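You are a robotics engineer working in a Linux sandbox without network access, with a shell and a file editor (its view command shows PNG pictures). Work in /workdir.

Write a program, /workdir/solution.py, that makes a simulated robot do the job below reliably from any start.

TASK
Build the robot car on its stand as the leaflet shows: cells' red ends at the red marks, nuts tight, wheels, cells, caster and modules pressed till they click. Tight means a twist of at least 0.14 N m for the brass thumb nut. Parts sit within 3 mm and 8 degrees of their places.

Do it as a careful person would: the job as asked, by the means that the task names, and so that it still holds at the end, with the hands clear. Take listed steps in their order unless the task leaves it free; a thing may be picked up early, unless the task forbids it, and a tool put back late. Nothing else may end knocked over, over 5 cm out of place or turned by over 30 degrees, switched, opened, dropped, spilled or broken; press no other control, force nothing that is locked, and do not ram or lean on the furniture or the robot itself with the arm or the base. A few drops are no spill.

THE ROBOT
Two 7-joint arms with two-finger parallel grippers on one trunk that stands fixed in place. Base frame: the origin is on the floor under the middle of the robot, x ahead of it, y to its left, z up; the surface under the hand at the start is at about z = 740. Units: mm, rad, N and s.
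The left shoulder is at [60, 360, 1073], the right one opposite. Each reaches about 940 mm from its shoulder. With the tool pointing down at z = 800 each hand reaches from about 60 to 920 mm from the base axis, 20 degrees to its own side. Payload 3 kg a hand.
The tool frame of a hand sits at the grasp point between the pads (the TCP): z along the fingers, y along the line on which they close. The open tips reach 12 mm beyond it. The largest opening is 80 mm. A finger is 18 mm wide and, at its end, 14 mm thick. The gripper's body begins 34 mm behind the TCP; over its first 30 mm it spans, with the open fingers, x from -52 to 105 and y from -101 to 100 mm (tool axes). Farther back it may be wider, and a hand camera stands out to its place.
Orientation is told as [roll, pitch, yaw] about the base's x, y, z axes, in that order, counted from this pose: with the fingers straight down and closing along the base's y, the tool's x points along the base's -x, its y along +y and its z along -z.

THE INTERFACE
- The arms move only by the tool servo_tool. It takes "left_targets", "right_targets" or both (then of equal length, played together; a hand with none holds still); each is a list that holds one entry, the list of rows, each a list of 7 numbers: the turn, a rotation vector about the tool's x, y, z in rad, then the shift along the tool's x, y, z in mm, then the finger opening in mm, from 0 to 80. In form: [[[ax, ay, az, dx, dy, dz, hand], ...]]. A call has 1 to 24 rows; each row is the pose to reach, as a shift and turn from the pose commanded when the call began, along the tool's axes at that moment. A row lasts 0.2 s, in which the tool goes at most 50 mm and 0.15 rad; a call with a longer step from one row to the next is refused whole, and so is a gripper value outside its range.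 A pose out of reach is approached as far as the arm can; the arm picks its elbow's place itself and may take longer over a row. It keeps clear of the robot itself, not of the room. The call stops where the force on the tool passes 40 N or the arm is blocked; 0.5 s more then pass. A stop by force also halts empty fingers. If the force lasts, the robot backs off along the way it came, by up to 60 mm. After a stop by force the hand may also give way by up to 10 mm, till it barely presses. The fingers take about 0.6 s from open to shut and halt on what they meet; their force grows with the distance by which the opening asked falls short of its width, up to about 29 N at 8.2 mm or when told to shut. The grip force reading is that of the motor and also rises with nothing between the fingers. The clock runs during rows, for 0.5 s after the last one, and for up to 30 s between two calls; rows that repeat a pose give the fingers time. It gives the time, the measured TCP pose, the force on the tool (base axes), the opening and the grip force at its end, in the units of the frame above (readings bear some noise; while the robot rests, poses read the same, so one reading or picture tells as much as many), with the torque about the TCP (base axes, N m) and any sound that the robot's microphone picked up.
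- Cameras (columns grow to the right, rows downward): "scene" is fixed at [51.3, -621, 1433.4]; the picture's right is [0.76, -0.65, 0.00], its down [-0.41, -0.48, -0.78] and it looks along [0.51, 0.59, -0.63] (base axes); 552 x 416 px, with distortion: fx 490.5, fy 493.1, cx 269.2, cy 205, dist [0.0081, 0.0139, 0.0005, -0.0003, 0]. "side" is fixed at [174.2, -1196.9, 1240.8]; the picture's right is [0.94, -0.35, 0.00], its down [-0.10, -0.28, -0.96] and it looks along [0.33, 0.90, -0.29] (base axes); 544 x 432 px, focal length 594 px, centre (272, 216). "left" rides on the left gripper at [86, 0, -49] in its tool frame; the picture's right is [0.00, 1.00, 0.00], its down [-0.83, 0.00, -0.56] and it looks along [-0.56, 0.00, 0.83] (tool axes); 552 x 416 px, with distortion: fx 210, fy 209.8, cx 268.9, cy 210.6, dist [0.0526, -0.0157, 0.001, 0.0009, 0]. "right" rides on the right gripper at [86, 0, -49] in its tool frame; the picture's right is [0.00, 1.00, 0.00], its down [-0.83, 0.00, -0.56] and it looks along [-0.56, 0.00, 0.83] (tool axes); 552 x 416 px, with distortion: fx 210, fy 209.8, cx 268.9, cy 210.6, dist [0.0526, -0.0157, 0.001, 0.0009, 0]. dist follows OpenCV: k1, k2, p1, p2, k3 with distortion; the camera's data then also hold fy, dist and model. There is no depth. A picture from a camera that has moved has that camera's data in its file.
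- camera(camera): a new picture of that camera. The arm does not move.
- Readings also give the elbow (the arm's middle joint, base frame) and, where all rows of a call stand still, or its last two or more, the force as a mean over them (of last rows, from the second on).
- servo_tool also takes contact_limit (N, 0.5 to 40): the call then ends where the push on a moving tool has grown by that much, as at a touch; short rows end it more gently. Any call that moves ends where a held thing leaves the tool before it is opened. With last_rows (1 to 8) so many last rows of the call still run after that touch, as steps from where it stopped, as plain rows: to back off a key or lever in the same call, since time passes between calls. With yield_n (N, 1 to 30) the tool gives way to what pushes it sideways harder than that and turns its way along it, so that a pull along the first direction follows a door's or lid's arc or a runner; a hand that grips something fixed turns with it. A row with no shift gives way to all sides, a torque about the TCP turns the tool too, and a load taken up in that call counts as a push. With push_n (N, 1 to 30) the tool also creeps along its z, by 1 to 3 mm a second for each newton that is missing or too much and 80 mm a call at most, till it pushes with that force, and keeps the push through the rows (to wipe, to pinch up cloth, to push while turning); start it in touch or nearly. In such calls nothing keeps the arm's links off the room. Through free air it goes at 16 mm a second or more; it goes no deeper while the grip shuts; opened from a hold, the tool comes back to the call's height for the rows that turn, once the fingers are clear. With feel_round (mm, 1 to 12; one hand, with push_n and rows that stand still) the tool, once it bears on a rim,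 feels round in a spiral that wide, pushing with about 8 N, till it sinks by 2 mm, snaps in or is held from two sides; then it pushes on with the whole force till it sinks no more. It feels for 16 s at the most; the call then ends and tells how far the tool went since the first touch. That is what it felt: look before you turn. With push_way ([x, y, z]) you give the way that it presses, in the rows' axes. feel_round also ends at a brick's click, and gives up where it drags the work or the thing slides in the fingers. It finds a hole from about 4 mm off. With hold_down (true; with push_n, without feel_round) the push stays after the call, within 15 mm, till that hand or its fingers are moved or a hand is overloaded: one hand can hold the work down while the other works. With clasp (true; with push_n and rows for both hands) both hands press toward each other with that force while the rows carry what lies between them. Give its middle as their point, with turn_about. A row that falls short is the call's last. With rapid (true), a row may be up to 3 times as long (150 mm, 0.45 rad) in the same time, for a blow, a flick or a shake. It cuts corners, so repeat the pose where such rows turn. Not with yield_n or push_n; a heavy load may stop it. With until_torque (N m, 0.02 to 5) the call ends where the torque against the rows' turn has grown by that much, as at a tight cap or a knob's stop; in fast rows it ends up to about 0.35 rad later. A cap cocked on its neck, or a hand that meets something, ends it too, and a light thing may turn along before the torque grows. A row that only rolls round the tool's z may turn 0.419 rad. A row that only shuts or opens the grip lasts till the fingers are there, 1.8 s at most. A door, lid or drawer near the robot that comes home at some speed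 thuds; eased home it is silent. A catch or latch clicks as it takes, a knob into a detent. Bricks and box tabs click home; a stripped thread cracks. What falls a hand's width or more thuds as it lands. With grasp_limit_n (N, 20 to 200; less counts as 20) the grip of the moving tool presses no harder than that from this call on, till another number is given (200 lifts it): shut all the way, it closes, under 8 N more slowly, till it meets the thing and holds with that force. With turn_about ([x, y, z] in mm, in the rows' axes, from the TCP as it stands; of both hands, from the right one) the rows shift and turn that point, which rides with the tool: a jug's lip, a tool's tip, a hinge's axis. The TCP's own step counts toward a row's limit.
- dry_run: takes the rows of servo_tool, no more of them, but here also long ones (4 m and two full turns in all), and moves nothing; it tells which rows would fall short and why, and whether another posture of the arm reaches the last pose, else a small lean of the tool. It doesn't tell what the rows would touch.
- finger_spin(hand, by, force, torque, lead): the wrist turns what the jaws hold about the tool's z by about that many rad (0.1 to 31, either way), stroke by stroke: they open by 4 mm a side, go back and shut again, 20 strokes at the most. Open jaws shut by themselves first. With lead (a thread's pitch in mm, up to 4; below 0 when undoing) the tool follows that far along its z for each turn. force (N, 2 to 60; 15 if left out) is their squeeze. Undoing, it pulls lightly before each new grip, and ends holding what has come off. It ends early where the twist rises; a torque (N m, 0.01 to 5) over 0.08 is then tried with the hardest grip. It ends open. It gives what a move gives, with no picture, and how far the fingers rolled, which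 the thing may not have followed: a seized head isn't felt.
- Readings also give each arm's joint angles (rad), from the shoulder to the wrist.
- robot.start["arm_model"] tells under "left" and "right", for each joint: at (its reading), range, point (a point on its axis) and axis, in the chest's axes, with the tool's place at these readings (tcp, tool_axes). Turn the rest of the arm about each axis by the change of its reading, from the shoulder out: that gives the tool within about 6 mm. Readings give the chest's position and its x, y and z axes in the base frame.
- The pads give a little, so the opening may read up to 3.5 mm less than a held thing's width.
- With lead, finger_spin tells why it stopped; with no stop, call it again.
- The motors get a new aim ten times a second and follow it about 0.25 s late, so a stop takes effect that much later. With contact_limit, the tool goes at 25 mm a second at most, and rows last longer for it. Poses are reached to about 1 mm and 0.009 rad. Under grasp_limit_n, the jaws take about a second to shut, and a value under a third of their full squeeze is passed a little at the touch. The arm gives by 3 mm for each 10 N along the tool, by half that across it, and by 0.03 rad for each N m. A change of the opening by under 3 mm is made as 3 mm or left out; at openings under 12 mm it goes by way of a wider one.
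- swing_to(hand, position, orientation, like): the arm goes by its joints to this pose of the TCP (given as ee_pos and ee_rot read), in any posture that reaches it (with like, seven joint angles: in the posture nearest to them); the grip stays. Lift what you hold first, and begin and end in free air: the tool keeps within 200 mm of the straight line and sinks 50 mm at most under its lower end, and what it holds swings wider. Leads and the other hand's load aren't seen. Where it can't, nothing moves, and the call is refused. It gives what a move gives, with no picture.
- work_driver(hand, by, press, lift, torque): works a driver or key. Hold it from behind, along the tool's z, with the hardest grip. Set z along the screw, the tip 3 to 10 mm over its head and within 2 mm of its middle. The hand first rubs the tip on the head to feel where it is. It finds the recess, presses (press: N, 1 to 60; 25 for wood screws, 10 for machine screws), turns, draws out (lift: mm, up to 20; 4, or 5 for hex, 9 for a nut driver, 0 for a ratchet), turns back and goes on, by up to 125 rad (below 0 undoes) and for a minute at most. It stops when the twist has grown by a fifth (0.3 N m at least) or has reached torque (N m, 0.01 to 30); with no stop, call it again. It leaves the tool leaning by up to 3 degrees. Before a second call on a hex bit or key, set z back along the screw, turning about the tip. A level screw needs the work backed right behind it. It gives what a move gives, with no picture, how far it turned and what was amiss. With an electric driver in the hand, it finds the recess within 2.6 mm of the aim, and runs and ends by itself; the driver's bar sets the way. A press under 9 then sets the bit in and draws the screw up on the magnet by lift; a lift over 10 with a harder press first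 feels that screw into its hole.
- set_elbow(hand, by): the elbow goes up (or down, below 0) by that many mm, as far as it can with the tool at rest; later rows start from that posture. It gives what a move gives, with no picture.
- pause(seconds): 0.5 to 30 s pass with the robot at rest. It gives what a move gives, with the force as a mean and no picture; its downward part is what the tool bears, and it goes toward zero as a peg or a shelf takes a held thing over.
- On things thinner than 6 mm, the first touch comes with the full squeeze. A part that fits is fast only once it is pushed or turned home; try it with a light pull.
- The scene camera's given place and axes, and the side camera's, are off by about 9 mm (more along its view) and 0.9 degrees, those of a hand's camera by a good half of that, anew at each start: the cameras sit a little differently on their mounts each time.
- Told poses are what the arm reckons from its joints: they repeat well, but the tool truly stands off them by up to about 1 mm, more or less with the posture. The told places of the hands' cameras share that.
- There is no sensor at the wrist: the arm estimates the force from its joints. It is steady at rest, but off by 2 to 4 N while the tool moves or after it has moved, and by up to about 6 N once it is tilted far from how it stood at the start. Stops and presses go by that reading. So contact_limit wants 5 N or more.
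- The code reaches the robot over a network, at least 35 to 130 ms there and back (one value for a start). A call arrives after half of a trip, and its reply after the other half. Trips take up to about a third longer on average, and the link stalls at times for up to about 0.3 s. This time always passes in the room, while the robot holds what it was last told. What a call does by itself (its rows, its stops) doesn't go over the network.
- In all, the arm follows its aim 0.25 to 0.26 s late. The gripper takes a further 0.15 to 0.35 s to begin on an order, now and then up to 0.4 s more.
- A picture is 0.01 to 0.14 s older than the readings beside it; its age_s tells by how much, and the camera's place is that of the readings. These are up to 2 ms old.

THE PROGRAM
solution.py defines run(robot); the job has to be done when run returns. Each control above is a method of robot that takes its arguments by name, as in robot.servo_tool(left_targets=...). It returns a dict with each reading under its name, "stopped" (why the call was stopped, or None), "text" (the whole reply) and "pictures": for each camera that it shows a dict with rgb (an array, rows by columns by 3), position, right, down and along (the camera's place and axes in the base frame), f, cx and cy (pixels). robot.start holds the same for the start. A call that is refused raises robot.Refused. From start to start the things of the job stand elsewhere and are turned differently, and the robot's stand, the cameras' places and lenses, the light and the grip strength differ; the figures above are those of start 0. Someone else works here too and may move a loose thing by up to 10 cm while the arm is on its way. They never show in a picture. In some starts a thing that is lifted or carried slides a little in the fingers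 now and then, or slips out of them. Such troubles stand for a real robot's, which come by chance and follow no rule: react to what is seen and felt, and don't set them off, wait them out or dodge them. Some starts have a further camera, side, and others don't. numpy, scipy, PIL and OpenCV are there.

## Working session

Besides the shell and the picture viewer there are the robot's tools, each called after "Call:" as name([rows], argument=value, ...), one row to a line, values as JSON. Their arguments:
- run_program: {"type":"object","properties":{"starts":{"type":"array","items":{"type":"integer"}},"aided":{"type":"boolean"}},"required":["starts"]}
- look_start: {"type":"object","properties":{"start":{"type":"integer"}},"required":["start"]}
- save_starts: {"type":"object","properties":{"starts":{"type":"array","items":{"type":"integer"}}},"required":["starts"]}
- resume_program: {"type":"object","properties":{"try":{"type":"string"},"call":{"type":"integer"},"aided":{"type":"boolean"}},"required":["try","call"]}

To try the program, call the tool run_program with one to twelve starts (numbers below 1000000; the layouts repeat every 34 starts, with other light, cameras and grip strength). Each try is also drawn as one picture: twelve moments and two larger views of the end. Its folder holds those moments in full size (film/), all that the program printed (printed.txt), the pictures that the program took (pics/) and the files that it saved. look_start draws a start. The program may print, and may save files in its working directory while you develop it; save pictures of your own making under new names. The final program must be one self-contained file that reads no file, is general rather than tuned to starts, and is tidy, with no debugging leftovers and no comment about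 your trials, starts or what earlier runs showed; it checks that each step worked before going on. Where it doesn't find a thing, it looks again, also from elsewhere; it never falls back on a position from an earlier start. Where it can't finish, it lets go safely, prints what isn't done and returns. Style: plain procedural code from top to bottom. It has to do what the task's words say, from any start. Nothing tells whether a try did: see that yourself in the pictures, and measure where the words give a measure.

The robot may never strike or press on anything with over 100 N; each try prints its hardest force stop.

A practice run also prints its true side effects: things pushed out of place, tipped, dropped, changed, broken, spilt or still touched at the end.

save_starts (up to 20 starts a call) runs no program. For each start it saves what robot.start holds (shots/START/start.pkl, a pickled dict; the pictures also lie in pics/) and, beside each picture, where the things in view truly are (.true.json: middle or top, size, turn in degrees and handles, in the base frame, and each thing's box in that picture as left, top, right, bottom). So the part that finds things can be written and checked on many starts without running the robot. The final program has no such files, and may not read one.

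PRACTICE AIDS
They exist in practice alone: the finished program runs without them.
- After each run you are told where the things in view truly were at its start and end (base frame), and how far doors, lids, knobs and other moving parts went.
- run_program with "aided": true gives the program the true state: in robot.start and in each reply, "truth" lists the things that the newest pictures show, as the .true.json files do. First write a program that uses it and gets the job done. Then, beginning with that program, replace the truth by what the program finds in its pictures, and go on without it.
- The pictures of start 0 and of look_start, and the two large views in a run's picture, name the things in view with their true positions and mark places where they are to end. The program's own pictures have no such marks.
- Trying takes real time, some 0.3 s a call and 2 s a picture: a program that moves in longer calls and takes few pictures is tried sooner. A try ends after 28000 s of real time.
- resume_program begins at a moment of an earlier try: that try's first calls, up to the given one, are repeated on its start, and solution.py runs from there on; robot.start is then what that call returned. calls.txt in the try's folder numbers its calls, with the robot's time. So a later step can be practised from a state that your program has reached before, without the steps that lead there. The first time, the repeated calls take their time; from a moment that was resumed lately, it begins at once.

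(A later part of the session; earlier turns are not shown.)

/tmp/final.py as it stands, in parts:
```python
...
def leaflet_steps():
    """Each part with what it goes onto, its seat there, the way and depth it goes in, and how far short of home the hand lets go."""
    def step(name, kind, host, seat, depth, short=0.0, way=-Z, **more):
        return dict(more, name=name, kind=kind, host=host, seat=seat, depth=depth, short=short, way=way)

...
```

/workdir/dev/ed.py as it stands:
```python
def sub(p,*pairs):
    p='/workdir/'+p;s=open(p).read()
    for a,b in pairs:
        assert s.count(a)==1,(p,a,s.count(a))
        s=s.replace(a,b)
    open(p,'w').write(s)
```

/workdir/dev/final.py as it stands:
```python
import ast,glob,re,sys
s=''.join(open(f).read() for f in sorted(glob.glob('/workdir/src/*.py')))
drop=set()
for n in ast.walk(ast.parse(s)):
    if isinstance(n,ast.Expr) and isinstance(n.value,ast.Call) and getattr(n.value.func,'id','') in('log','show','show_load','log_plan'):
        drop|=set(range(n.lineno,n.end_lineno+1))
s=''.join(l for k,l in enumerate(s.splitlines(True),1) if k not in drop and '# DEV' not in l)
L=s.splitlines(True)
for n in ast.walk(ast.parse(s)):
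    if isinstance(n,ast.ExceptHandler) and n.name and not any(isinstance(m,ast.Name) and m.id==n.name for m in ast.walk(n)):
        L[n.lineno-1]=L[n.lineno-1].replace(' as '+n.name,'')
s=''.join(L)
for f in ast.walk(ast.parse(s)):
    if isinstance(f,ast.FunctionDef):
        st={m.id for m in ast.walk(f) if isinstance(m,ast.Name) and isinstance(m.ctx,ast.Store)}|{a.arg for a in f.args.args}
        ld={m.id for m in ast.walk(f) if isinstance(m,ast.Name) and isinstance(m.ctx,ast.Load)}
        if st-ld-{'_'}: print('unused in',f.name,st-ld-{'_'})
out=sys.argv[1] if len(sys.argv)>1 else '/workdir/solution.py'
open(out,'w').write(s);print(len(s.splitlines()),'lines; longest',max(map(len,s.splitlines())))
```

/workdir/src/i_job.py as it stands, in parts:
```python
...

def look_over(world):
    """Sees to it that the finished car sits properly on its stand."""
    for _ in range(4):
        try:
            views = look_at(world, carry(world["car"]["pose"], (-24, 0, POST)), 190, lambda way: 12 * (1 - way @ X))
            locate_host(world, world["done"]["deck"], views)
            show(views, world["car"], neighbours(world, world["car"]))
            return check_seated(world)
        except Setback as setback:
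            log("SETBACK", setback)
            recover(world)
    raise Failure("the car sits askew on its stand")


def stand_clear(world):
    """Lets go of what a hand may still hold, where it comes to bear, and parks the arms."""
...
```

```bash
cd /workdir/dev; python - <<'E'
from ed import sub
sub('src/i_job.py',
('''        look_over(world)
    except (Failure, Setback) as failure:
        print(f"Stopped: {failure}.")
    stand_clear(world)
    missing = [step["name"] for step in leaflet_steps() if step["name"] not in world["done"]]
    print("Not fitted: " + ", ".join(missing) + "." if missing else "The car is built.")
''','''        look_over(world)
        print("The car is built.")
    except (Failure, Setback) as failure:
        missing = [step["name"] for step in leaflet_steps() if step["name"] not in world["done"]]
        print(f"Stopped: {failure}. Parts not fitted: {', '.join(missing) or 'none'}.")
    stand_clear(world)
'''))
E
cd ..; python dev/final.py /tmp/clean.py; python dev/lint.py /tmp/clean.py; ./mk.sh '{}'; cat src/f_plan.py
```

```text
2432 lines; longest 162
undefined set()
unused {'run'}
{}


# ---------------------------------------------------------------- choosing grips

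# The grips in which a part is fitted: the line the pads close on, the part's width there, the height of the point between them,
# the places to choose from (along the part's x, and how low the fingertips go), and groups of leans of the tool.
UPRIGHT = [(0, 7, -7, 14, -14, 21, -21)]
GRIPS = {
    "caster": (X, 17.9, 11, [(0, 5.8)], [(0, 12, -12, 22, -22), (40, 36, 44), (-57, -53, -61)]),
    "cell": (Y, 17.8, 0, [(0, -3), (-11, -3), (11, -3), (-20, -3), (20, -3)], UPRIGHT),
    "motor": (Y, 19, 0, [(6, 4.5), (14, 4.5), (22, 4.5)], UPRIGHT),
    "wheel": (X, 57.7, 11, [(0, 1.8)], [(33, 30, 27), (90, 80, 70), (-90, -80, -70)]),
    "deck": (Y, 58, 0, [(-30, -3), (-30, 1.5), (-52, -3), (-78, -3), (-97, 0)], UPRIGHT),
    "nut": (X, 21.3, 10, [(0, 7.5)], UPRIGHT),
    "servo": (Y, 31, 25, [(0, 13.5)], UPRIGHT),
    "controller": (Y, 52.6, 10, [(-6, 7.2)], UPRIGHT),
    "radio": (X, 18, 20, [(0, 10)], UPRIGHT),
    "buzzer": (X, 13.6, 14, [(0, 8.5)], UPRIGHT),
    "lamp": (Y, 11.9, 15, [(0, 8.5)], UPRIGHT),
    "driver": (Y, 21.7, 20, [(2.2, 12)], UPRIGHT),
    "sonar": (Y, 44.9, 20, [(2, 14)], UPRIGHT),
}
# Where it can be held to fetch it or turn it over: point, closing line, width.
HOLDS = {
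    "caster": [((0, 0, 13), X, 17.9), ((0, 0, 1.5), X, 27.8), ((0, 0, -10), X, 18.7), ((0, 0, -1), Z, 35.3)],
    "cell": [((0, 0, 0), Y, 17.8), ((-22, 0, 0), Y, 17.8), ((22, 0, 0), Y, 17.8), ((0, 0, 0), X, 64.6)],
    "motor": [((8, 0, 0), Y, 19), ((8, 0, 0), Z, 22), ((0, 0, 0), X, 63.8), ((-14, 0, 0), Y, 17.8)],
    "wheel": [((0, 0, 10), X, 57.7), ((0, 22, 9.6), Z, 19.6)],
    "deck": [((-30, 0, 4), Y, 58), ((-70, 0, 4), Y, 58), ((49, 0, 4), Y, 58)],
    "nut": [((0, 0, 10), X, 21.3), ((0, 0, 7), Z, 14)],
    "servo": [((0, 0, 17), Y, 31), ((0, 0, 14), X, 12), ((0, 0, 17), Z, 33.9)],
    "controller": [((-6, 0, 10), Y, 52.6), ((0, 0, 6), X, 66.6)],
    "radio": [((0, 0, 18), X, 18), ((0, 0, 17), Y, 6.3), ((0, 0, 16.4), Z, 32.8)],
    "buzzer": [((0, 0, 14), X, 13.6), ((0, 0, 14), Y, 13.6), ((0, 0, 9.5), Z, 19)],
    "lamp": [((-2.7, 0, 14.5), X, 17.3), ((0, 0, 14.5), Y, 11.9), ((0, 0, 10.5), Z, 20.9)],
    "driver": [((2.2, 0, 20), Y, 21.7), ((0, 0, 10), Y, 51.6), ((0, 0, 10), X, 48), ((2.2, 0, 23), X, 19.8)],
    "sonar": [((2, 0, 20), Y, 44.9), ((2, 0, 14.5), Z, 28.9), ((-1.5, 0, 20), X, 13.6)],
}
HOMES = {"caster": spin(X, 66), "wheel": spin(X, 90)}
HOLD_LEANS = (0, 10, -10, 20, -20, 27, -30, 30, 32, -40, -46, -49, -51)
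RISE = 60


def hand_pose(point, closing, up, lean):
    """A tool pose with its pads on a point. It comes from above and leans about the closing line, camera down for a lean over 0."""
    down = closing * (up @ closing) - up
    down = down / length(down)
    return frame(point, np.c_[np.cross(closing, down), closing, down]) @ spin(Y, -lean) @ shift(z=-3.4)


def way_off(tool):
    """The steepest way along which the open fingers come off a part."""
    up = Z - tool[2, 1] * tool[:3, 1]
    return up / length(up)


def pads_hold(kind, grip, width):
    """Whether both pads meet a part in this grip."""
    x, y, z = carry(inverse(grip), SKINS[kind]).T
    between = y[(np.abs(x) < 9) & (z > -6) & (z < 11.5)]
    return len(between) > 0 and np.ptp(between) > 0.8 * width


def opening_for(kind, width, skew=0):
    """How far the fingers stand open as they come down round a part."""
    return min(80, width + (13 if kind == "caster" else 8) + skew // 3)


def lowest_tip(tool, up, opening):
    return (carry(tool, tip_corners(opening)) @ up).min()


def twins(kind, pose, rolls=(0,)):
    """The poses in which a part looks the same. Those of a round part offer a level grip, or one rolled by so many degrees."""
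    if kind not in ROUND:
        return [pose @ spin(Z, turn) for turn in range(0, 360, SYMMETRY.get(kind, 360))]
    axis, closing, up = ROUND[kind], GRIPS[kind][0], pose[2, :3]
    if abs(up @ axis) > 0.9:
        return [pose @ spin(axis, turn) for turn in range(0, 360, 15)]
    level = np.degrees(np.arctan2(-up @ closing, up @ np.cross(axis, closing)))
    poses = [pose @ spin(axis, level + half + roll) for roll in rolls for half in (0, 180)]
    return [pose for pose in poses if kind != "cell" or pose[2, 2] > 0]


def floor_at(world, kind, place):
    """The height of what a part at this place would rest on."""
    if kind == "deck" and "board" not in world:
        return TABLE + 18
    on_board = "board" in world and depth_in(placed(world["board"]["pose"], MODELS["board"][0]), np.r_[place[:2], TABLE + 3]) < 0
    return TABLE + (0 if not on_board else 18 if kind == "deck" else 6)


def ranked_poses(world, arm, tools, openings, cloud, extra=0.0, back=None, rise=RISE):
    """Goes through the tool poses that can be reached with room to spare, the cheap ones first: (cost, index, the posture above)."""
    tools = np.array(tools).reshape(-1, 4, 4)
    openings, extra = (np.broadcast_to(values, len(tools)) for values in (openings, extra))
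    for pose in world["shunned"]:
        extra = extra + 6 * ((np.linalg.norm(tools[:, :3, 3] - pose[:3, 3], axis=1) < 12) & ((tools * pose)[:, :3, :3].sum((1, 2)) > 2.99))
    least = extra + 4 * ramp(wrist_reach(arm, tools), 740, LONGEST)
    queue = [k for k in np.flatnonzero(wrist_reach(arm, tools) < LONGEST) if table_gaps(tools[k:k + 1], openings[k]) >= 1]
    queue.sort(key=lambda k: least[k])
    ready = []
    while queue or ready:
        batch = {}
        while queue and len(batch) < 10 and not (ready and ready[0][0] < least[queue[0]] + 1):
            k = queue.pop(0)
            gap = np.inf
            for way in [0 * Z, 25 * Z] + [15 * way_off(tools[k])] * int(abs(tools[k, 2, 1]) > 0.15) if back is None else [0 * Z, back, back + 25 * Z]:
                gap = min(gap, hand_gap(world, frame(way) @ tools[k], openings[k], cloud)) if gap >= 1 else gap
            if gap >= 1:
                batch[k] = extra[k] + 6 * ramp(gap, 4, 1) + ramp(gap, 15, 4)
        if batch:
            found = zip(batch, *postures(world, arm, tools[list(batch)], cloud, rise))
            ready = sorted(ready + [(batch[k] + cost, k, joints) for k, cost, joints in found if cost < np.inf], key=lambda option: option[0])
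        elif ready:
            yield ready.pop(0)


def best_pose(*arguments, **options):
    return next(ranked_poses(*arguments, **options), (np.inf, None, None))


def seat_of(step):
    return step["host"]["pose"] @ step["seat"]


def cloud_without(world, thing):
    return cloud_of([other for other in world["things"] if other is not thing and other["state"] not in ("held", "lost")])


def car_cloud(world):
    return cloud_of([thing for thing in world["things"] if thing["state"] == "fitted"])


def on_car(world, thing):
    """Whether a part lies on the car or against it."""
    return bool(cKDTree(car_cloud(world)).query(cloud_of([thing])[1::3], distance_upper_bound=5)[0].min() < 4)


def fitting_grips(step):
    """The tool poses, in the part's axes, by which it can be put into its seat; each with its cost."""
    closing, width, height, places, leans = GRIPS[step["kind"]]
    up = (-step["way"] @ seat_of(step)[:3, :3]).round()
    signs = (1,) if step["kind"] in ROUND and step["kind"] != "cell" else (1, -1)
    for (k, (x, level)), group, sign in itertools.product(enumerate(places), leans, signs):
        for lean in group:
            grip = hand_pose((x, 0, height), sign * closing, up, lean)
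            yield frame(up * (level - lowest_tip(grip, up, width))) @ grip, 0.25 * abs(lean - group[0]) + k


def seat_options(world, step, arm, grip, cloud):
    """The best way for a hand to stand at the seat: (cost, the seat's twin in its host's axes, posture)."""
    kind = step["kind"]
    seats = twins(kind, seat_of(step), step.get("rolls", (0,)))
    tools = [frame(-step["way"] * step["short"]) @ twin @ grip for twin in seats]
    back = -step["way"] * (step["depth"] + 10) if step["way"][2] == 0 else None
    cost, k, joints = best_pose(world, arm, tools, GRIPS[kind][1] + 4, cloud, 6 * np.abs([tool[2, 1] for tool in tools]), back)
    return cost, None if k is None else inverse(step["host"]["pose"]) @ seats[k], joints


def plan_fitting(world, thing, step):
    """The best way to take a part from where it lies straight to its seat, or None."""
    kind, best = thing["kind"], {"cost": np.inf}
    cloud, without, width = cloud_without(world, None), cloud_without(world, thing), GRIPS[thing["kind"]][1]
    poses = twins(kind, thing["pose"]) if kind in ROUND else [thing["pose"]]
    options = [(pose, grip, cost + 30 * abs((pose @ grip)[2, 1])) for grip, cost in fitting_grips(step) for pose in poses]
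    for arm in world["arms"].values():
        tried = set()
        for take, k, above in ranked_poses(world, arm, [pose @ grip for pose, grip, _ in options], opening_for(kind, width), cloud,
                                           np.array([cost for _, _, cost in options])):
            pose, grip, _ = options[k]
            if take >= best["cost"] - 1:
                break
            if id(grip) not in tried:
                tried.add(id(grip))
                put, seat, over = seat_options(world, step, arm, grip, without)
                if take + put < best["cost"]:
                    best = {"cost": take + put, "arm": arm, "pose": pose, "grip": grip, "width": width, "askew": False,
                            "opening": opening_for(kind, width), "above": above, "seat": seat, "over": over}
    return best if "arm" in best else None


def free_spots(world, thing):
    """Clear places on the robot's side of the car, with the cost of each. A part that has been moved about goes to a new one."""
    car, moves = world["car"]["pose"][:2, 3], thing["spots"]
    grid = np.array([(x, y) for x in np.arange(max(400, car[0] - 340), car[0] - 100, 15) for y in np.arange(-420, 421, 15)])
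    room = cKDTree(cloud_without(world, thing)[::4, :2]).query(grid)[0] - radius_of(thing["kind"])
    costs = 12 * ramp(room, 110, 25) + 8 * ramp(np.linalg.norm(grid - car + (40, 0), axis=1), 220, 160)
    costs += np.abs(grid - (470, np.clip(thing["pose"][1, 3], -80, 80))).sum(1) / 50 + 6 * ramp(np.abs(grid[:, 1]), 200, 400)
    costs += sum(8 * ramp(np.linalg.norm(grid - spot, axis=1), 150, 50) for spot in moves) * (len(moves) > 1)
    spots = []
    for k in np.argsort(costs):
        if len(spots) < 6 and room[k] > 25 and all(length(grid[k] - other) > 60 for other, _ in spots):
            spots.append((grid[k], costs[k] - costs.min()))
    return spots


def standing_goal(kind, rest, grip, opening):
    """A pose on the table near to a way of resting, in which a hand with this grip clears the table; and how far it is tipped."""
    rests = [twin for twin in twins(kind, rest)[:4] if abs((twin @ grip)[2, 1]) < 0.35 and (twin @ grip)[2, 2] < 0]
    for tilt, twin in itertools.product((0, 3, -3, 6, -6, 9, -9, 12, -12), rests):
        goal = resting(kind, spin((twin @ grip)[:3, 1], tilt) @ twin, (0, 0), 0, TABLE)
        if table_gaps((shift(z=0.5) @ goal @ grip)[None], opening)[0] >= 1.2:
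            return goal, abs(tilt)
    return None, None


def spot_options(world, arm, grip, opening, goal, spots, cloud):
    """The best spot and heading at which to put a part down: (cost, its pose there, posture)."""
    goals = [shift(*spot) @ spin(Z, yaw) @ goal for spot, _ in spots for yaw in range(0, 360, 30)]
    cost, k, over = best_pose(world, arm, [shift(z=0.6) @ place @ grip for place in goals], opening, cloud, np.repeat([cost for _, cost in spots], 12))
    return cost, None if k is None else goals[k], over


def holding_grips(world, thing, rest):
    """The ways to take hold of a part so that it can be put down to rest in a given way.

    With no way given it is put down as it lay, and then the hand may also come askew.
    """
    kind, heights = thing["kind"], cloud_of([thing])[1:, 2]
    levels = [floor_at(world, kind, middle_at(thing)) + 1.5, heights.min() + 1.5, heights.min() + 0.35 * np.ptp(heights)]
    levels += [heights.max() - 6] * on_car(world, thing)
    upright = kind in ROUND and abs(thing["pose"][2, :3] @ ROUND[kind]) > 0.9
    skews = [(0, 0)] if rest is not None else list(itertools.product((0,) if upright else (0, 12, -12, 24, -24, 36, -36), (0, 8, -8, 15, -15)))
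    for pose in twins(kind, thing["pose"]) if kind in ROUND else [thing["pose"]]:
        for (k, (point, closing, width)), sign, (yaw, roll) in itertools.product(enumerate(HOLDS[kind]), (1,) if upright else (1, -1), skews):
            line, opening = sign * pose[:3, :3] @ closing, opening_for(kind, width, abs(yaw) + abs(roll))
            if abs(line[2]) > 0.75 or abs(roll) * width > 400 or abs(yaw) * width > 1300:
                continue
            line = (spin(Z, yaw) @ spin(np.cross(line, Z), roll))[:3, :3] @ line
            for lean in HOLD_LEANS:
                tool = hand_pose(carry(pose, point), line, Z, lean)
                for higher, lift in enumerate(np.unique(np.maximum(0, levels - lowest_tip(tool, Z, opening)).round())):
                    grip = inverse(pose) @ shift(z=lift) @ tool
                    if higher and not pads_hold(kind, grip, width):
                        break
                    goal, tilt = (resting(kind, pose, (0, 0), 0, TABLE), 0) if rest is None else standing_goal(kind, rest, grip, opening)
                    if goal is not None:
                        yield {"cost": 0.04 * abs(lean) + 0.5 * tilt + 0.2 * abs(yaw) + 0.4 * abs(roll) + 0.7 * k + 3 * higher + 6 * abs(line[2]),
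                               "pose": pose, "grip": grip, "width": width, "opening": opening, "askew": bool(yaw or roll), "goal": goal}


def plan_setting(world, thing, rest):
    """The best way to put a part down on a free spot so that it rests in a given way, or None."""
    options, best = list(holding_grips(world, thing, rest)), {"cost": np.inf}
    cloud, without, spots = cloud_without(world, None), cloud_without(world, thing), free_spots(world, thing)
    tools = [option["pose"] @ option["grip"] for option in options]
    openings, costs = (np.array([option[key] for option in options]) for key in ("opening", "cost"))
    for arm in world["arms"].values():
        for take, k, above in itertools.islice(ranked_poses(world, arm, tools, openings, cloud, costs), 6):
            if take >= best["cost"] - 2:
                break
            put, goal, over = spot_options(world, arm, options[k]["grip"], openings[k], options[k]["goal"], spots, without)
            if take + put < best["cost"]:
                best = dict(options[k], cost=take + put, arm=arm, above=above, goal=goal, over=over)
    return best if "arm" in best else None


def better_rests(thing):
    """The ways of resting that leave a part no farther from the one it is fitted from, the nearest first."""
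    kind, home = thing["kind"], thing.get("home", thing["pose"] if thing["kind"] == "motor" else HOMES.get(thing["kind"], LEVEL))
    rests = [rest for rest, _, _ in KINDS[kind][1] if tilt_between(kind, rest, home) < tilt_between(kind, thing["pose"], home) + 12]
    return sorted(rests, key=lambda rest: tilt_between(kind, rest, home) + 0.1 * tilt_between(kind, rest, thing["pose"]))


def plan_fetch(world, thing):
    """To a free spot, and turned toward its way of being fitted as far as that can be done with ease."""
    best = None
    for rest in better_rests(thing) + [None]:
        setting = plan_setting(world, thing, rest)
        if setting and (not best or setting["cost"] < best["cost"] - 8):
            best = setting
        if best and best["cost"] < 14:
            break
    return best


def plan_move(world, thing, step):
    """Straight to the seat if that can be done with ease, else to a free spot first."""
    if on_car(world, thing):
        return plan_fetch(world, thing) or plan_fitting(world, thing, step)
    fitting = plan_fitting(world, thing, step)
    if fitting and fitting["cost"] < 16 + 8 * len(thing["spots"]):
        return fitting
    setting = plan_fetch(world, thing)
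    return setting if setting and (not fitting or setting["cost"] < fitting["cost"] - 4) else fitting


def either_hand(world, tools, opening, cloud, costs, back=None):
    """The best of some tool poses, for whichever hand suits it: (arm, posture above, tool pose)."""
    options = [(*best_pose(world, arm, tools, opening, cloud, costs + 2 * is_parked(arm), back), arm) for arm in world["arms"].values()]
    cost, k, above, arm = min(options, key=lambda option: option[0])
    if cost == np.inf:
        raise Setback("no hand can get there")
    return arm, above, tools[k]


def plan_press(world, thing, step):
    """The best way to set the shut fingertips on the middle of a part that lies in its seat."""
    way, points = step["way"], carry(seat_of(step), SKINS[thing["kind"]])
    middle = carry(seat_of(step), middle_of(MODELS[thing["kind"]]))
    near = points[np.linalg.norm(np.cross(points - middle, way), axis=1) < 9.5]
    spot = middle + way * ((near - middle) @ way).min()
    tools = []
    for closing, lean in itertools.product((X, Y, -X, -Y), (0, 8, -8, 16, -16, 24, -24, 50, -50, 60, -60)):
        tool = hand_pose(np.zeros(3), closing, Z, lean)
        tip = carry(tool, (0, 0, 12.3))
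        if tool[:3, 2] @ way > 0.7:
            tools.append(frame(spot - tip - way * ((carry(tool, tip_corners(0)) - tip) @ way).max()) @ tool)
    costs = np.array([0.2 * np.degrees(np.arccos(min(1, tool[:3, 2] @ way))) + 2 * abs(tool[0, 1]) for tool in tools])
    return either_hand(world, tools, 0, cloud_without(world, thing), costs, -20 * way)


def way_out(world, thing):
    """The shortest level shift that takes a part on the table out from under the car."""
    points, car = cloud_of([thing])[1::2], car_cloud(world)
    above = cKDTree(car[car[:, 2] > TABLE + 8, :2])
    shifts = [far * spin(Z, turn)[:3, 0] for far in (0, 4, 8, 13, 20, 30) for turn in range(0, 360, 90)] * int(points[:, 2].min() < TABLE + 3)
    return next((move for move in shifts if above.query(points[:, :2] + move[:2], distance_upper_bound=4)[0].min() > 3.5), 0 * Z)


def in_the_way(world, step):
    """The loose things that lie where a part has to pass on its way into its seat."""
    seats = [frame(-step["way"] * back) @ seat_of(step) for back in (0, step["depth"] + 5)]
    swept = cKDTree(np.concatenate([carry(seat, SKINS[step["kind"]]) for seat in seats]))
    return [thing for thing in world["things"] if thing["state"] == "loose" and swept.query(cloud_of([thing]))[0].min() < 2.5]


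def shut_in_later(world, steps):
    """The loose parts that could not be reached any more once the car has grown, or that lie in the way of others."""
    future, parts, early = dict(world, things=list(world["things"])), {"chassis": world["car"]}, []
    for step in steps:
        step = dict(step, host=parts[step["host"]])
        early += in_the_way(future, step)
        thing = next_part(future, step)
        if thing and length(middle_at(thing) - middle_at(world["car"])) < 230 and step["host"] is not world["car"]:
            plan = plan_move(future, thing, step)
            if plan is None or plan["cost"] > 15 or plan["askew"] or way_out(future, thing).any():
                early.append(thing)
        parts[step["name"]] = {"kind": step["kind"], "pose": seat_of(step), "state": "fitted"}
        future["things"] = [other for other in future["things"] + [parts[step["name"]]] if other is not thing and all(other is not e for e in early)]
    return early


def next_part(world, step):
    """Of the parts that would do for a step, the nearest; for a motor, the one that lies the right way up."""
    seat = seat_of(step)
    parts = [thing for thing in world["things"] if thing["kind"] == step["kind"] and thing["state"] == "loose"]
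    return min(parts, default=None, key=lambda thing: length(middle_at(thing) - seat[:3, 3])
               + 10 * (thing["kind"] == "motor") * tilt_between("motor", thing["pose"], seat))
```

Call:
run_program(starts=[60,61,62,63,64,65,66,67,68,69])

```text
start 60: the program ran to its end; ended at 2256 s after 1357 calls; force stops 0; side effects: none; picture: runs/027_start60/film.png
truly, at the start (base frame, mm): gear motor middle [676.0, 378.0, 751.0], turned 1.0 degrees; gear motor middle [558.0, -117.0, 751.0], turned 19.0 degrees; upper deck middle [693.0, 128.0, 762.0], turned -101.0 degrees; lithium cell middle [702.0, 261.0, 756.0], turned -82.0 degrees; lithium cell middle [417.0, 223.0, 749.0], turned 146.0 degrees; ball caster middle [787.0, 259.0, 760.0], turned 101.0 degrees; car wheel middle [735.0, 451.0, 750.0], turned 161.0 degrees; car wheel middle [657.0, -127.0, 750.0], turned -21.0 degrees; brass thumb nut middle [801.0, -88.0, 747.0], turned 36.0 degrees; brass thumb nut middle [795.0, -204.0, 747.0], turned -35.0 degrees; car controller middle [418.0, -118.0, 747.0], turned -143.0 degrees; steering servo middle [668.0, -398.0, 747.0], turned 98.0 degrees; headlamp middle [698.0, -217.0, 746.0], turned 147.0 degrees; headlamp middle [850.0, -273.0, 746.0], turned 17.0 degrees; car buzzer middle [627.0, -263.0, 747.0], turned -20.0 degrees; radio module middle [723.0, -391.0, 744.0], turned -100.0 degrees
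truly, at the end (base frame, mm): gear motor middle [688.0, 26.0, 778.0], turned 0.0 degrees; gear motor middle [688.0, -67.0, 778.0], turned 0.0 degrees; upper deck middle [652.0, -20.0, 794.0], turned -90.0 degrees; lithium cell middle [683.0, -8.0, 776.0], turned -90.0 degrees; lithium cell middle [683.0, -33.0, 777.0], turned -89.0 degrees; ball caster middle [589.0, -21.0, 767.0], turned -90.0 degrees; car wheel middle [709.0, -85.0, 777.0], turned -8.0 degrees; car wheel middle [709.0, 44.0, 777.0], turned 0.0 degrees; brass thumb nut middle [626.0, -21.0, 801.0], turned -7.0 degrees; brass thumb nut middle [726.0, -21.0, 801.0], turned 83.0 degrees; car controller middle [676.0, -20.0, 801.0], turned -90.0 degrees; steering servo middle [597.0, -20.0, 811.0], turned -90.0 degrees; headlamp middle [574.0, 0.0, 805.0], turned -90.0 degrees; headlamp middle [574.0, -40.0, 805.0], turned -90.0 degrees; car buzzer middle [673.0, -60.0, 804.0], turned -180.0 degrees; radio module middle [673.0, 20.0, 811.0], turned 90.0 degrees
The car is built.

start 61: the program ran to its end; ended at 862 s after 561 calls; force stops 0; side effects: none; picture: runs/027_start61/film.png
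truly, at the start (base frame, mm): gear motor middle [479.0, 291.0, 751.0], turned -36.0 degrees; gear motor middle [677.0, -295.0, 751.0], turned 0.0 degrees; upper deck middle [716.0, 131.0, 762.0], turned -90.0 degrees; lithium cell middle [593.0, 274.0, 753.0], turned 82.0 degrees; lithium cell middle [527.0, 168.0, 749.0], turned 84.0 degrees; ball caster middle [764.0, 300.0, 754.0], turned 57.0 degrees; car wheel middle [583.0, 387.0, 750.0], turned -146.0 degrees; car wheel middle [729.0, -183.0, 750.0], turned -59.0 degrees; brass thumb nut middle [801.0, -168.0, 747.0], turned 94.0 degrees; brass thumb nut middle [790.0, -289.0, 747.0], turned -109.0 degrees; car controller middle [934.0, -442.0, 747.0], turned 69.0 degrees; steering servo middle [725.0, -363.0, 747.0], turned 127.0 degrees; headlamp middle [440.0, -403.0, 746.0], turned -154.0 degrees; headlamp middle [564.0, -356.0, 746.0], turned -118.0 degrees; car buzzer middle [782.0, -403.0, 747.0], turned -83.0 degrees; radio module middle [775.0, -451.0, 744.0], turned -57.0 degrees
truly, at the end (base frame, mm): gear motor middle [479.0, 291.0, 751.0], turned -36.0 degrees; gear motor middle [677.0, -295.0, 751.0], turned 0.0 degrees; upper deck middle [716.0, 131.0, 762.0], turned -90.0 degrees; lithium cell middle [689.0, 132.0, 771.0], turned -1.0 degrees; lithium cell middle [683.0, -57.0, 776.0], turned -89.0 degrees; ball caster middle [589.0, -70.0, 767.0], turned -122.0 degrees; car wheel middle [583.0, 387.0, 750.0], turned -146.0 degrees; car wheel middle [729.0, -183.0, 750.0], turned -59.0 degrees; brass thumb nut middle [801.0, -168.0, 747.0], turned 94.0 degrees; brass thumb nut middle [790.0, -289.0, 747.0], turned -109.0 degrees; car controller middle [934.0, -442.0, 747.0], turned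 69.0 degrees; steering servo middle [725.0, -363.0, 747.0], turned 127.0 degrees; headlamp middle [440.0, -403.0, 746.0], turned -154.0 degrees; headlamp middle [564.0, -356.0, 746.0], turned -118.0 degrees; car buzzer middle [782.0, -403.0, 747.0], turned -83.0 degrees; radio module middle [775.0, -451.0, 744.0], turned -57.0 degrees
Stopped: the right cell can't be fitted. Parts not fitted: right cell, left motor, right motor, left wheel, right wheel, deck, front nut, rear nut, servo, controller, radio, buzzer, left lamp, right lamp, driver, sonar.

start 62: the program ran to its end; ended at 2036 s after 1168 calls; force stops 0; side effects: none; picture: runs/027_start62/film.png
truly, at the start (base frame, mm): gear motor middle [516.0, 439.0, 751.0], turned -23.0 degrees; gear motor middle [687.0, -59.0, 751.0], turned 13.0 degrees; upper deck middle [687.0, 247.0, 762.0], turned -88.0 degrees; lithium cell middle [587.0, 374.0, 755.0], turned -14.0 degrees; lithium cell middle [399.0, 249.0, 749.0], turned -85.0 degrees; ball caster middle [701.0, 353.0, 760.0], turned -109.0 degrees; car wheel middle [753.0, 483.0, 750.0], turned -161.0 degrees; car wheel middle [671.0, -164.0, 750.0], turned -124.0 degrees; brass thumb nut middle [753.0, -31.0, 747.0], turned 32.0 degrees; brass thumb nut middle [800.0, -150.0, 747.0], turned 63.0 degrees; car controller middle [868.0, -291.0, 747.0], turned 27.0 degrees; steering servo middle [743.0, -322.0, 747.0], turned 143.0 degrees; headlamp middle [491.0, -229.0, 746.0], turned -94.0 degrees; headlamp middle [565.0, -273.0, 746.0], turned -152.0 degrees; car buzzer middle [794.0, -50.0, 747.0], turned -177.0 degrees; radio module middle [632.0, -266.0, 744.0], turned 12.0 degrees
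truly, at the end (base frame, mm): gear motor middle [689.0, 126.0, 778.0], turned -1.0 degrees; gear motor middle [688.0, 33.0, 778.0], turned -1.0 degrees; upper deck middle [652.0, 80.0, 794.0], turned -91.0 degrees; lithium cell middle [683.0, 92.0, 777.0], turned -91.0 degrees; lithium cell middle [683.0, 67.0, 776.0], turned -90.0 degrees; ball caster middle [589.0, 81.0, 767.0], turned 119.0 degrees; car wheel middle [708.0, 15.0, 777.0], turned -175.0 degrees; car wheel middle [710.0, 144.0, 777.0], turned -3.0 degrees; brass thumb nut middle [626.0, 80.0, 801.0], turned 20.0 degrees; brass thumb nut middle [726.0, 79.0, 801.0], turned 41.0 degrees; car controller middle [676.0, 80.0, 801.0], turned -91.0 degrees; steering servo middle [597.0, 81.0, 811.0], turned -91.0 degrees; headlamp middle [574.0, 101.0, 805.0], turned -92.0 degrees; headlamp middle [574.0, 61.0, 805.0], turned -91.0 degrees; car buzzer middle [673.0, 40.0, 804.0], turned -90.0 degrees; radio module middle [674.0, 120.0, 811.0], turned 90.0 degrees
The car is built.

start 63: the program ran to its end; ended at 2202 s after 1222 calls; force stops 0; side effects: none; picture: runs/027_start63/film.png
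truly, at the start (base frame, mm): gear motor middle [575.0, 384.0, 751.0], turned -6.0 degrees; gear motor middle [724.0, -217.0, 751.0], turned 14.0 degrees; upper deck middle [703.0, 163.0, 762.0], turned -73.0 degrees; lithium cell middle [623.0, 273.0, 755.0], turned -73.0 degrees; lithium cell middle [636.0, 230.0, 755.0], turned -73.0 degrees; ball caster middle [702.0, 264.0, 760.0], turned -124.0 degrees; car wheel middle [803.0, 462.0, 750.0], turned 86.0 degrees; car wheel middle [824.0, -199.0, 750.0], turned 67.0 degrees; brass thumb nut middle [847.0, -58.0, 747.0], turned -160.0 degrees; brass thumb nut middle [847.0, -266.0, 747.0], turned -172.0 degrees; car controller middle [534.0, -193.0, 747.0], turned 121.0 degrees; steering servo middle [899.0, -447.0, 747.0], turned -66.0 degrees; headlamp middle [589.0, -409.0, 746.0], turned 156.0 degrees; headlamp middle [767.0, -111.0, 746.0], turned -8.0 degrees; car buzzer middle [726.0, -165.0, 747.0], turned -63.0 degrees; radio module middle [928.0, -343.0, 744.0], turned 119.0 degrees
truly, at the end (base frame, mm): gear motor middle [738.0, 26.0, 778.0], turned 0.0 degrees; gear motor middle [738.0, -68.0, 778.0], turned 0.0 degrees; upper deck middle [703.0, -21.0, 794.0], turned -90.0 degrees; lithium cell middle [733.0, -33.0, 776.0], turned -90.0 degrees; lithium cell middle [733.0, -8.0, 776.0], turned -90.0 degrees; ball caster middle [639.0, -21.0, 767.0], turned -151.0 degrees; car wheel middle [759.0, -86.0, 777.0], turned 1.0 degrees; car wheel middle [760.0, 44.0, 777.0], turned -177.0 degrees; brass thumb nut middle [676.0, -21.0, 801.0], turned 103.0 degrees; brass thumb nut middle [776.0, -21.0, 801.0], turned 146.0 degrees; car controller middle [727.0, -21.0, 801.0], turned -90.0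 degrees; steering servo middle [648.0, -20.0, 811.0], turned 90.0 degrees; headlamp middle [625.0, -40.0, 805.0], turned -90.0 degrees; headlamp middle [625.0, 0.0, 805.0], turned -90.0 degrees; car buzzer middle [724.0, -61.0, 804.0], turned -90.0 degrees; radio module middle [724.0, 19.0, 811.0], turned -90.0 degrees
The car is built.

start 64: the program ran to its end; ended at 2563 s after 1514 calls; force stops 2, the hardest at 40 N; side effects: none; picture: runs/027_start64/film.png
truly, at the start (base frame, mm): gear motor middle [761.0, 324.0, 751.0], turned 7.0 degrees; gear motor middle [707.0, -228.0, 751.0], turned 7.0 degrees; upper deck middle [623.0, 109.0, 762.0], turned -114.0 degrees; lithium cell middle [634.0, 245.0, 755.0], turned -114.0 degrees; lithium cell middle [616.0, 204.0, 755.0], turned -114.0 degrees; ball caster middle [680.0, 191.0, 760.0], turned 97.0 degrees; car wheel middle [942.0, 325.0, 750.0], turned 52.0 degrees; car wheel middle [792.0, -174.0, 750.0], turned -107.0 degrees; brass thumb nut middle [891.0, -264.0, 747.0], turned 160.0 degrees; brass thumb nut middle [843.0, -357.0, 747.0], turned 74.0 degrees; car controller middle [552.0, -186.0, 747.0], turned 176.0 degrees; steering servo middle [779.0, -341.0, 747.0], turned 34.0 degrees; headlamp middle [611.0, -83.0, 746.0], turned 8.0 degrees; headlamp middle [915.0, -317.0, 746.0], turned -34.0 degrees; car buzzer middle [806.0, -243.0, 747.0], turned -64.0 degrees; radio module middle [885.0, -472.0, 744.0], turned -86.0 degrees
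truly, at the end (base frame, mm): gear motor middle [788.0, -24.0, 778.0], turned 0.0 degrees; gear motor middle [788.0, -117.0, 778.0], turned 0.0 degrees; upper deck middle [751.0, -70.0, 794.0], turned -90.0 degrees; lithium cell middle [782.0, -83.0, 776.0], turned -90.0 degrees; lithium cell middle [782.0, -58.0, 776.0], turned -90.0 degrees; ball caster middle [688.0, -70.0, 767.0], turned 119.0 degrees; car wheel middle [809.0, -135.0, 777.0], turned 6.0 degrees; car wheel middle [809.0, -6.0, 777.0], turned 15.0 degrees; brass thumb nut middle [725.0, -70.0, 801.0], turned 138.0 degrees; brass thumb nut middle [825.0, -70.0, 801.0], turned 58.0 degrees; car controller middle [775.0, -70.0, 801.0], turned -90.0 degrees; steering servo middle [696.0, -70.0, 811.0], turned 90.0 degrees; headlamp middle [673.0, -50.0, 805.0], turned -90.0 degrees; headlamp middle [673.0, -90.0, 805.0], turned -90.0 degrees; car buzzer middle [772.0, -110.0, 804.0], turned -2.0 degrees; radio module middle [772.0, -30.0, 811.0], turned -90.0 degrees
The car is built.

start 65: the program ran to its end; ended at 559 s after 333 calls; force stops 0; side effects: none; picture: runs/027_start65/film.png
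truly, at the start (base frame, mm): gear motor middle [623.0, 337.0, 751.0], turned -34.0 degrees; gear motor middle [653.0, -278.0, 751.0], turned 17.0 degrees; upper deck middle [682.0, 114.0, 762.0], turned -107.0 degrees; lithium cell middle [743.0, 220.0, 755.0], turned 149.0 degrees; lithium cell middle [431.0, 188.0, 749.0], turned 153.0 degrees; ball caster middle [795.0, 213.0, 760.0], turned -135.0 degrees; car wheel middle [669.0, 454.0, 750.0], turned 157.0 degrees; car wheel middle [680.0, -160.0, 750.0], turned 117.0 degrees; brass thumb nut middle [772.0, -116.0, 747.0], turned -162.0 degrees; brass thumb nut middle [776.0, -174.0, 747.0], turned -52.0 degrees; car controller middle [533.0, -465.0, 747.0], turned -81.0 degrees; steering servo middle [743.0, -354.0, 747.0], turned 60.0 degrees; headlamp middle [748.0, -482.0, 746.0], turned 152.0 degrees; headlamp middle [440.0, -394.0, 746.0], turned 12.0 degrees; car buzzer middle [671.0, -493.0, 747.0], turned -12.0 degrees; radio module middle [728.0, -421.0, 744.0], turned 45.0 degrees
truly, at the end (base frame, mm): gear motor middle [623.0, 337.0, 751.0], turned -34.0 degrees; gear motor middle [653.0, -278.0, 751.0], turned 17.0 degrees; upper deck middle [682.0, 114.0, 762.0], turned -107.0 degrees; lithium cell middle [743.0, 220.0, 755.0], turned 149.0 degrees; lithium cell middle [431.0, 188.0, 749.0], turned 153.0 degrees; ball caster middle [795.0, 213.0, 760.0], turned -135.0 degrees; car wheel middle [669.0, 454.0, 750.0], turned 157.0 degrees; car wheel middle [680.0, -160.0, 750.0], turned 117.0 degrees; brass thumb nut middle [772.0, -116.0, 747.0], turned -162.0 degrees; brass thumb nut middle [776.0, -174.0, 747.0], turned -52.0 degrees; car controller middle [533.0, -465.0, 747.0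], turned -81.0 degrees; steering servo middle [743.0, -354.0, 747.0], turned 60.0 degrees; headlamp middle [748.0, -482.0, 746.0], turned 152.0 degrees; headlamp middle [440.0, -394.0, 746.0], turned 12.0 degrees; car buzzer middle [671.0, -493.0, 747.0], turned -12.0 degrees; radio module middle [728.0, -421.0, 744.0], turned 45.0 degrees
Stopped: the caster can't be fitted. Parts not fitted: caster, left cell, right cell, left motor, right motor, left wheel, right wheel, deck, front nut, rear nut, servo, controller, radio, buzzer, left lamp, right lamp, driver, sonar.

start 66: the program ran to its end; ended at 2216 s after 1245 calls; force stops 0; side effects: none; picture: runs/027_start66/film.png
truly, at the start (base frame, mm): gear motor middle [513.0, 347.0, 751.0], turned -25.0 degrees; gear motor middle [588.0, -223.0, 751.0], turned 4.0 degrees; upper deck middle [667.0, 131.0, 762.0], turned -90.0 degrees; lithium cell middle [554.0, 268.0, 753.0], turned 90.0 degrees; lithium cell middle [496.0, 187.0, 749.0], turned -155.0 degrees; ball caster middle [664.0, 218.0, 760.0], turned 98.0 degrees; car wheel middle [773.0, 366.0, 750.0], turned 166.0 degrees; car wheel middle [685.0, -232.0, 750.0], turned -26.0 degrees; brass thumb nut middle [803.0, -216.0, 747.0], turned 54.0 degrees; brass thumb nut middle [771.0, -276.0, 747.0], turned 35.0 degrees; car controller middle [505.0, -12.0, 747.0], turned -98.0 degrees; steering servo middle [670.0, -435.0, 747.0], turned -11.0 degrees; headlamp middle [499.0, -365.0, 746.0], turned -154.0 degrees; headlamp middle [711.0, -489.0, 746.0], turned 79.0 degrees; car buzzer middle [552.0, -172.0, 747.0], turned 93.0 degrees; radio module middle [622.0, -372.0, 744.0], turned 47.0 degrees
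truly, at the end (base frame, mm): gear motor middle [688.0, -23.0, 778.0], turned 0.0 degrees; gear motor middle [687.0, -117.0, 778.0], turned 0.0 degrees; upper deck middle [651.0, -70.0, 794.0], turned -90.0 degrees; lithium cell middle [682.0, -83.0, 776.0], turned -90.0 degrees; lithium cell middle [683.0, -57.0, 776.0], turned -89.0 degrees; ball caster middle [588.0, -70.0, 767.0], turned -129.0 degrees; car wheel middle [708.0, -135.0, 777.0], turned -15.0 degrees; car wheel middle [709.0, -5.0, 777.0], turned 6.0 degrees; brass thumb nut middle [625.0, -70.0, 801.0], turned -134.0 degrees; brass thumb nut middle [725.0, -70.0, 801.0], turned -130.0 degrees; car controller middle [675.0, -70.0, 801.0], turned -90.0 degrees; steering servo middle [596.0, -70.0, 811.0], turned 90.0 degrees; headlamp middle [573.0, -50.0, 805.0], turned -90.0 degrees; headlamp middle [573.0, -90.0, 805.0], turned -90.0 degrees; car buzzer middle [672.0, -110.0, 804.0], turned 92.0 degrees; radio module middle [672.0, -30.0, 811.0], turned 91.0 degrees
The car is built.

start 67: the program ran to its end; ended at 2047 s after 1173 calls; force stops 1, the hardest at 40 N; side effects: none; picture: runs/027_start67/film.png
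truly, at the start (base frame, mm): gear motor middle [511.0, 430.0, 751.0], turned 12.0 degrees; gear motor middle [603.0, -145.0, 751.0], turned -15.0 degrees; upper deck middle [636.0, 236.0, 762.0], turned -94.0 degrees; lithium cell middle [558.0, 365.0, 755.0], turned -81.0 degrees; lithium cell middle [596.0, 322.0, 755.0], turned -94.0 degrees; ball caster middle [705.0, 378.0, 760.0], turned 49.0 degrees; car wheel middle [838.0, 507.0, 750.0], turned 163.0 degrees; car wheel middle [702.0, -148.0, 750.0], turned -97.0 degrees; brass thumb nut middle [707.0, -61.0, 747.0], turned -3.0 degrees; brass thumb nut middle [784.0, -21.0, 747.0], turned -105.0 degrees; car controller middle [624.0, -341.0, 747.0], turned 98.0 degrees; steering servo middle [528.0, 21.0, 747.0], turned -155.0 degrees; headlamp middle [910.0, -292.0, 746.0], turned 86.0 degrees; headlamp middle [475.0, -320.0, 746.0], turned -166.0 degrees; car buzzer middle [867.0, -351.0, 747.0], turned 124.0 degrees; radio module middle [880.0, -252.0, 744.0], turned -158.0 degrees
truly, at the end (base frame, mm): gear motor middle [688.0, 77.0, 778.0], turned 0.0 degrees; gear motor middle [688.0, -16.0, 778.0], turned 0.0 degrees; upper deck middle [652.0, 30.0, 794.0], turned -90.0 degrees; lithium cell middle [683.0, 18.0, 776.0], turned -89.0 degrees; lithium cell middle [683.0, 43.0, 777.0], turned -90.0 degrees; ball caster middle [589.0, 30.0, 767.0], turned 120.0 degrees; car wheel middle [710.0, -34.0, 777.0], turned -11.0 degrees; car wheel middle [709.0, 95.0, 777.0], turned -2.0 degrees; brass thumb nut middle [726.0, 31.0, 801.0], turned -158.0 degrees; brass thumb nut middle [626.0, 30.0, 801.0], turned -103.0 degrees; car controller middle [676.0, 30.0, 801.0], turned -90.0 degrees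; steering servo middle [597.0, 30.0, 811.0], turned 90.0 degrees; headlamp middle [574.0, 10.0, 805.0], turned -90.0 degrees; headlamp middle [574.0, 50.0, 805.0], turned -90.0 degrees; car buzzer middle [673.0, -10.0, 804.0], turned 90.0 degrees; radio module middle [673.0, 70.0, 811.0], turned 90.0 degrees
The car is built.

start 68: the program ran to its end; ended at 2143 s after 1225 calls; force stops 0; side effects: none; picture: runs/027_start68/film.png
truly, at the start (base frame, mm): gear motor middle [508.0, 394.0, 751.0], turned -29.0 degrees; gear motor middle [622.0, -168.0, 751.0], turned 16.0 degrees; upper deck middle [671.0, 167.0, 762.0], turned -92.0 degrees; lithium cell middle [651.0, 302.0, 757.0], turned -120.0 degrees; lithium cell middle [486.0, 182.0, 749.0], turned -47.0 degrees; ball caster middle [709.0, 360.0, 754.0], turned -132.0 degrees; car wheel middle [618.0, 413.0, 750.0], turned -81.0 degrees; car wheel middle [756.0, -125.0, 750.0], turned 114.0 degrees; brass thumb nut middle [706.0, -212.0, 747.0], turned -146.0 degrees; brass thumb nut middle [781.0, -239.0, 747.0], turned -72.0 degrees; car controller middle [680.0, -401.0, 747.0], turned 130.0 degrees; steering servo middle [531.0, -298.0, 747.0], turned -123.0 degrees; headlamp middle [476.0, -17.0, 746.0], turned 101.0 degrees; headlamp middle [872.0, -323.0, 746.0], turned -173.0 degrees; car buzzer middle [479.0, -348.0, 747.0], turned -18.0 degrees; radio module middle [863.0, -267.0, 744.0], turned 8.0 degrees
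truly, at the end (base frame, mm): gear motor middle [687.0, 26.0, 778.0], turned 0.0 degrees; gear motor middle [687.0, -67.0, 778.0], turned 0.0 degrees; upper deck middle [651.0, -21.0, 794.0], turned -89.0 degrees; lithium cell middle [682.0, -33.0, 776.0], turned -90.0 degrees; lithium cell middle [682.0, -8.0, 776.0], turned -90.0 degrees; ball caster middle [588.0, -20.0, 767.0], turned -137.0 degrees; car wheel middle [708.0, -85.0, 777.0], turned 0.0 degrees; car wheel middle [708.0, 44.0, 777.0], turned -176.0 degrees; brass thumb nut middle [625.0, -20.0, 801.0], turned -78.0 degrees; brass thumb nut middle [725.0, -20.0, 801.0], turned 42.0 degrees; car controller middle [675.0, -20.0, 801.0], turned -89.0 degrees; steering servo middle [596.0, -21.0, 811.0], turned 92.0 degrees; headlamp middle [572.0, -1.0, 805.0], turned -90.0 degrees; headlamp middle [573.0, -41.0, 805.0], turned -89.0 degrees; car buzzer middle [672.0, -60.0, 804.0], turned 1.0 degrees; radio module middle [671.0, 20.0, 811.0], turned 91.0 degrees
The car is built.

start 69: the program ran to its end; ended at 2448 s after 1379 calls; force stops 0; side effects: none; picture: runs/027_start69/film.png
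truly, at the start (base frame, mm): gear motor middle [667.0, 536.0, 751.0], turned -12.0 degrees; gear motor middle [624.0, -65.0, 751.0], turned 26.0 degrees; upper deck middle [734.0, 252.0, 762.0], turned -96.0 degrees; lithium cell middle [519.0, 378.0, 749.0], turned 158.0 degrees; lithium cell middle [689.0, 359.0, 757.0], turned 8.0 degrees; ball caster middle [762.0, 373.0, 760.0], turned -4.0 degrees; car wheel middle [852.0, 469.0, 750.0], turned -155.0 degrees; car wheel middle [740.0, -27.0, 750.0], turned -170.0 degrees; brass thumb nut middle [815.0, 28.0, 747.0], turned 173.0 degrees; brass thumb nut middle [827.0, -120.0, 747.0], turned -6.0 degrees; car controller middle [554.0, -156.0, 747.0], turned -147.0 degrees; steering servo middle [431.0, -169.0, 747.0], turned 69.0 degrees; headlamp middle [774.0, -125.0, 746.0], turned 37.0 degrees; headlamp middle [780.0, -179.0, 746.0], turned 55.0 degrees; car buzzer middle [849.0, -63.0, 747.0], turned -171.0 degrees; radio module middle [857.0, -205.0, 744.0], turned 10.0 degrees
truly, at the end (base frame, mm): gear motor middle [738.0, 127.0, 778.0], turned 0.0 degrees; gear motor middle [737.0, 34.0, 778.0], turned 0.0 degrees; upper deck middle [701.0, 81.0, 794.0], turned -90.0 degrees; lithium cell middle [732.0, 68.0, 776.0], turned -89.0 degrees; lithium cell middle [732.0, 93.0, 777.0], turned -90.0 degrees; ball caster middle [638.0, 81.0, 767.0], turned 119.0 degrees; car wheel middle [758.0, 16.0, 777.0], turned -144.0 degrees; car wheel middle [759.0, 145.0, 777.0], turned 174.0 degrees; brass thumb nut middle [775.0, 81.0, 801.0], turned -119.0 degrees; brass thumb nut middle [675.0, 81.0, 801.0], turned -32.0 degrees; car controller middle [725.0, 81.0, 801.0], turned -90.0 degrees; steering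 servo middle [646.0, 81.0, 811.0], turned 90.0 degrees; headlamp middle [623.0, 101.0, 805.0], turned -90.0 degrees; headlamp middle [623.0, 61.0, 805.0], turned -90.0 degrees; car buzzer middle [722.0, 41.0, 804.0], turned -90.0 degrees; radio module middle [722.0, 121.0, 811.0], turned 90.0 degrees
The car is built.
```

```bash
cd /workdir; cut -c1-170 runs/027_start65/log.txt | head -90
```

```text
31 find chassis 0.94
31 find deck 1.00
31 find motor 0.93
31 find motor 0.87
31 find controller 0.95
31 find driver 0.91
31 find wheel 0.99
31 find wheel 0.92
31 find cell 0.84
31 find cell 0.76
31 find sonar 0.92
31 find servo 0.91
31 find lamp 0.91
31 find lamp 0.80
31 find radio 0.99
31 find nut 0.91
31 find nut 0.96
31 find buzzer 0.99
31 find caster 0.45
31 stock 1 lost: ['caster']
31 === prepare t=39 cpu=25 real=149
37 find caster 0.62
37 show 2
43 find caster 0.62
43 show 3
49 find caster 0.70
49 show 4
49 === caster t=88 cpu=38 real=213
55 find caster 0.75
55 PLAN set left ASKEW lean 10>10 w 35.3 cost 9 (795.9 213.2 759.9) (430.3 16.0 753.9)
62 find caster 0.75
62 found [0.1 -0.1 0.5 | -1.6 -0.1 -0.0]
64 there 0.20 1.00
64 show 5
64 SETBACK it has been moved
72 find caster 0.77
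72 show 6
78 find caster 0.75
78 PLAN set left ASKEW lean 10>10 w 35.3 cost 9 (795.8 213.5 759.9) (430.3 16.0 753.9)
85 find caster 0.75
85 found [-0.0 0.0 0.6 | -1.9 0.2 -0.0]
87 there 0.23 1.00
87 show 7
87 SETBACK it has been moved
95 find caster 0.75
95 show 8
101 find caster 0.75
101 PLAN set left ASKEW lean 10>10 w 35.3 cost 9 (795.7 213.4 759.9) (430.3 16.0 753.9)
108 find caster 0.74
108 found [0.2 0.1 0.4 | -1.8 0.4 -0.0]
110 there 0.19 1.00
110 show 9
110 SETBACK it has been moved
118 find caster 0.76
118 show 10
124 find caster 0.75
124 PLAN set left ASKEW lean 10>10 w 35.3 cost 8 (796.0 213.5 759.9) (430.3 16.0 753.9)
131 find caster 0.75
131 found [-0.3 0.2 0.3 | -1.5 0.0 0.0]
133 there 0.22 1.00
133 show 11
133 SETBACK it has been moved
141 find caster 0.77
141 show 12
147 find caster 0.76
147 PLAN set left ASKEW lean 10>10 w 35.3 cost 9 (796.0 213.1 759.9) (430.3 16.0 753.9)
154 find caster 0.75
154 found [-0.0 0.2 0.1 | 1.5 -0.4 0.0]
156 there 0.20 1.00
156 show 13
156 SETBACK it has been moved
164 find caster 0.76
164 show 14
170 find caster 0.76
170 PLAN set left ASKEW lean 10>10 w 35.3 cost 9 (795.7 213.5 759.9) (430.3 16.0 753.9)
177 find caster 0.75
177 found [-0.0 -0.0 0.7 | -1.6 0.5 0.0]
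179 there 0.19 1.00
179 show 15
179 SETBACK it has been moved
187 find caster 0.77
187 show 16
193 find caster 0.75
193 PLAN set left ASKEW lean 10>10 w 35.3 cost 8 (796.1 213.6 759.9) (430.3 16.0 753.9)
200 find caster 0.75
200 found [-0.1 -0.3 0.5 | -1.7 0.2 -0.0]
202 there 0.20 1.00
202 show 17
202 SETBACK it has been moved
210 find caster 0.77
```

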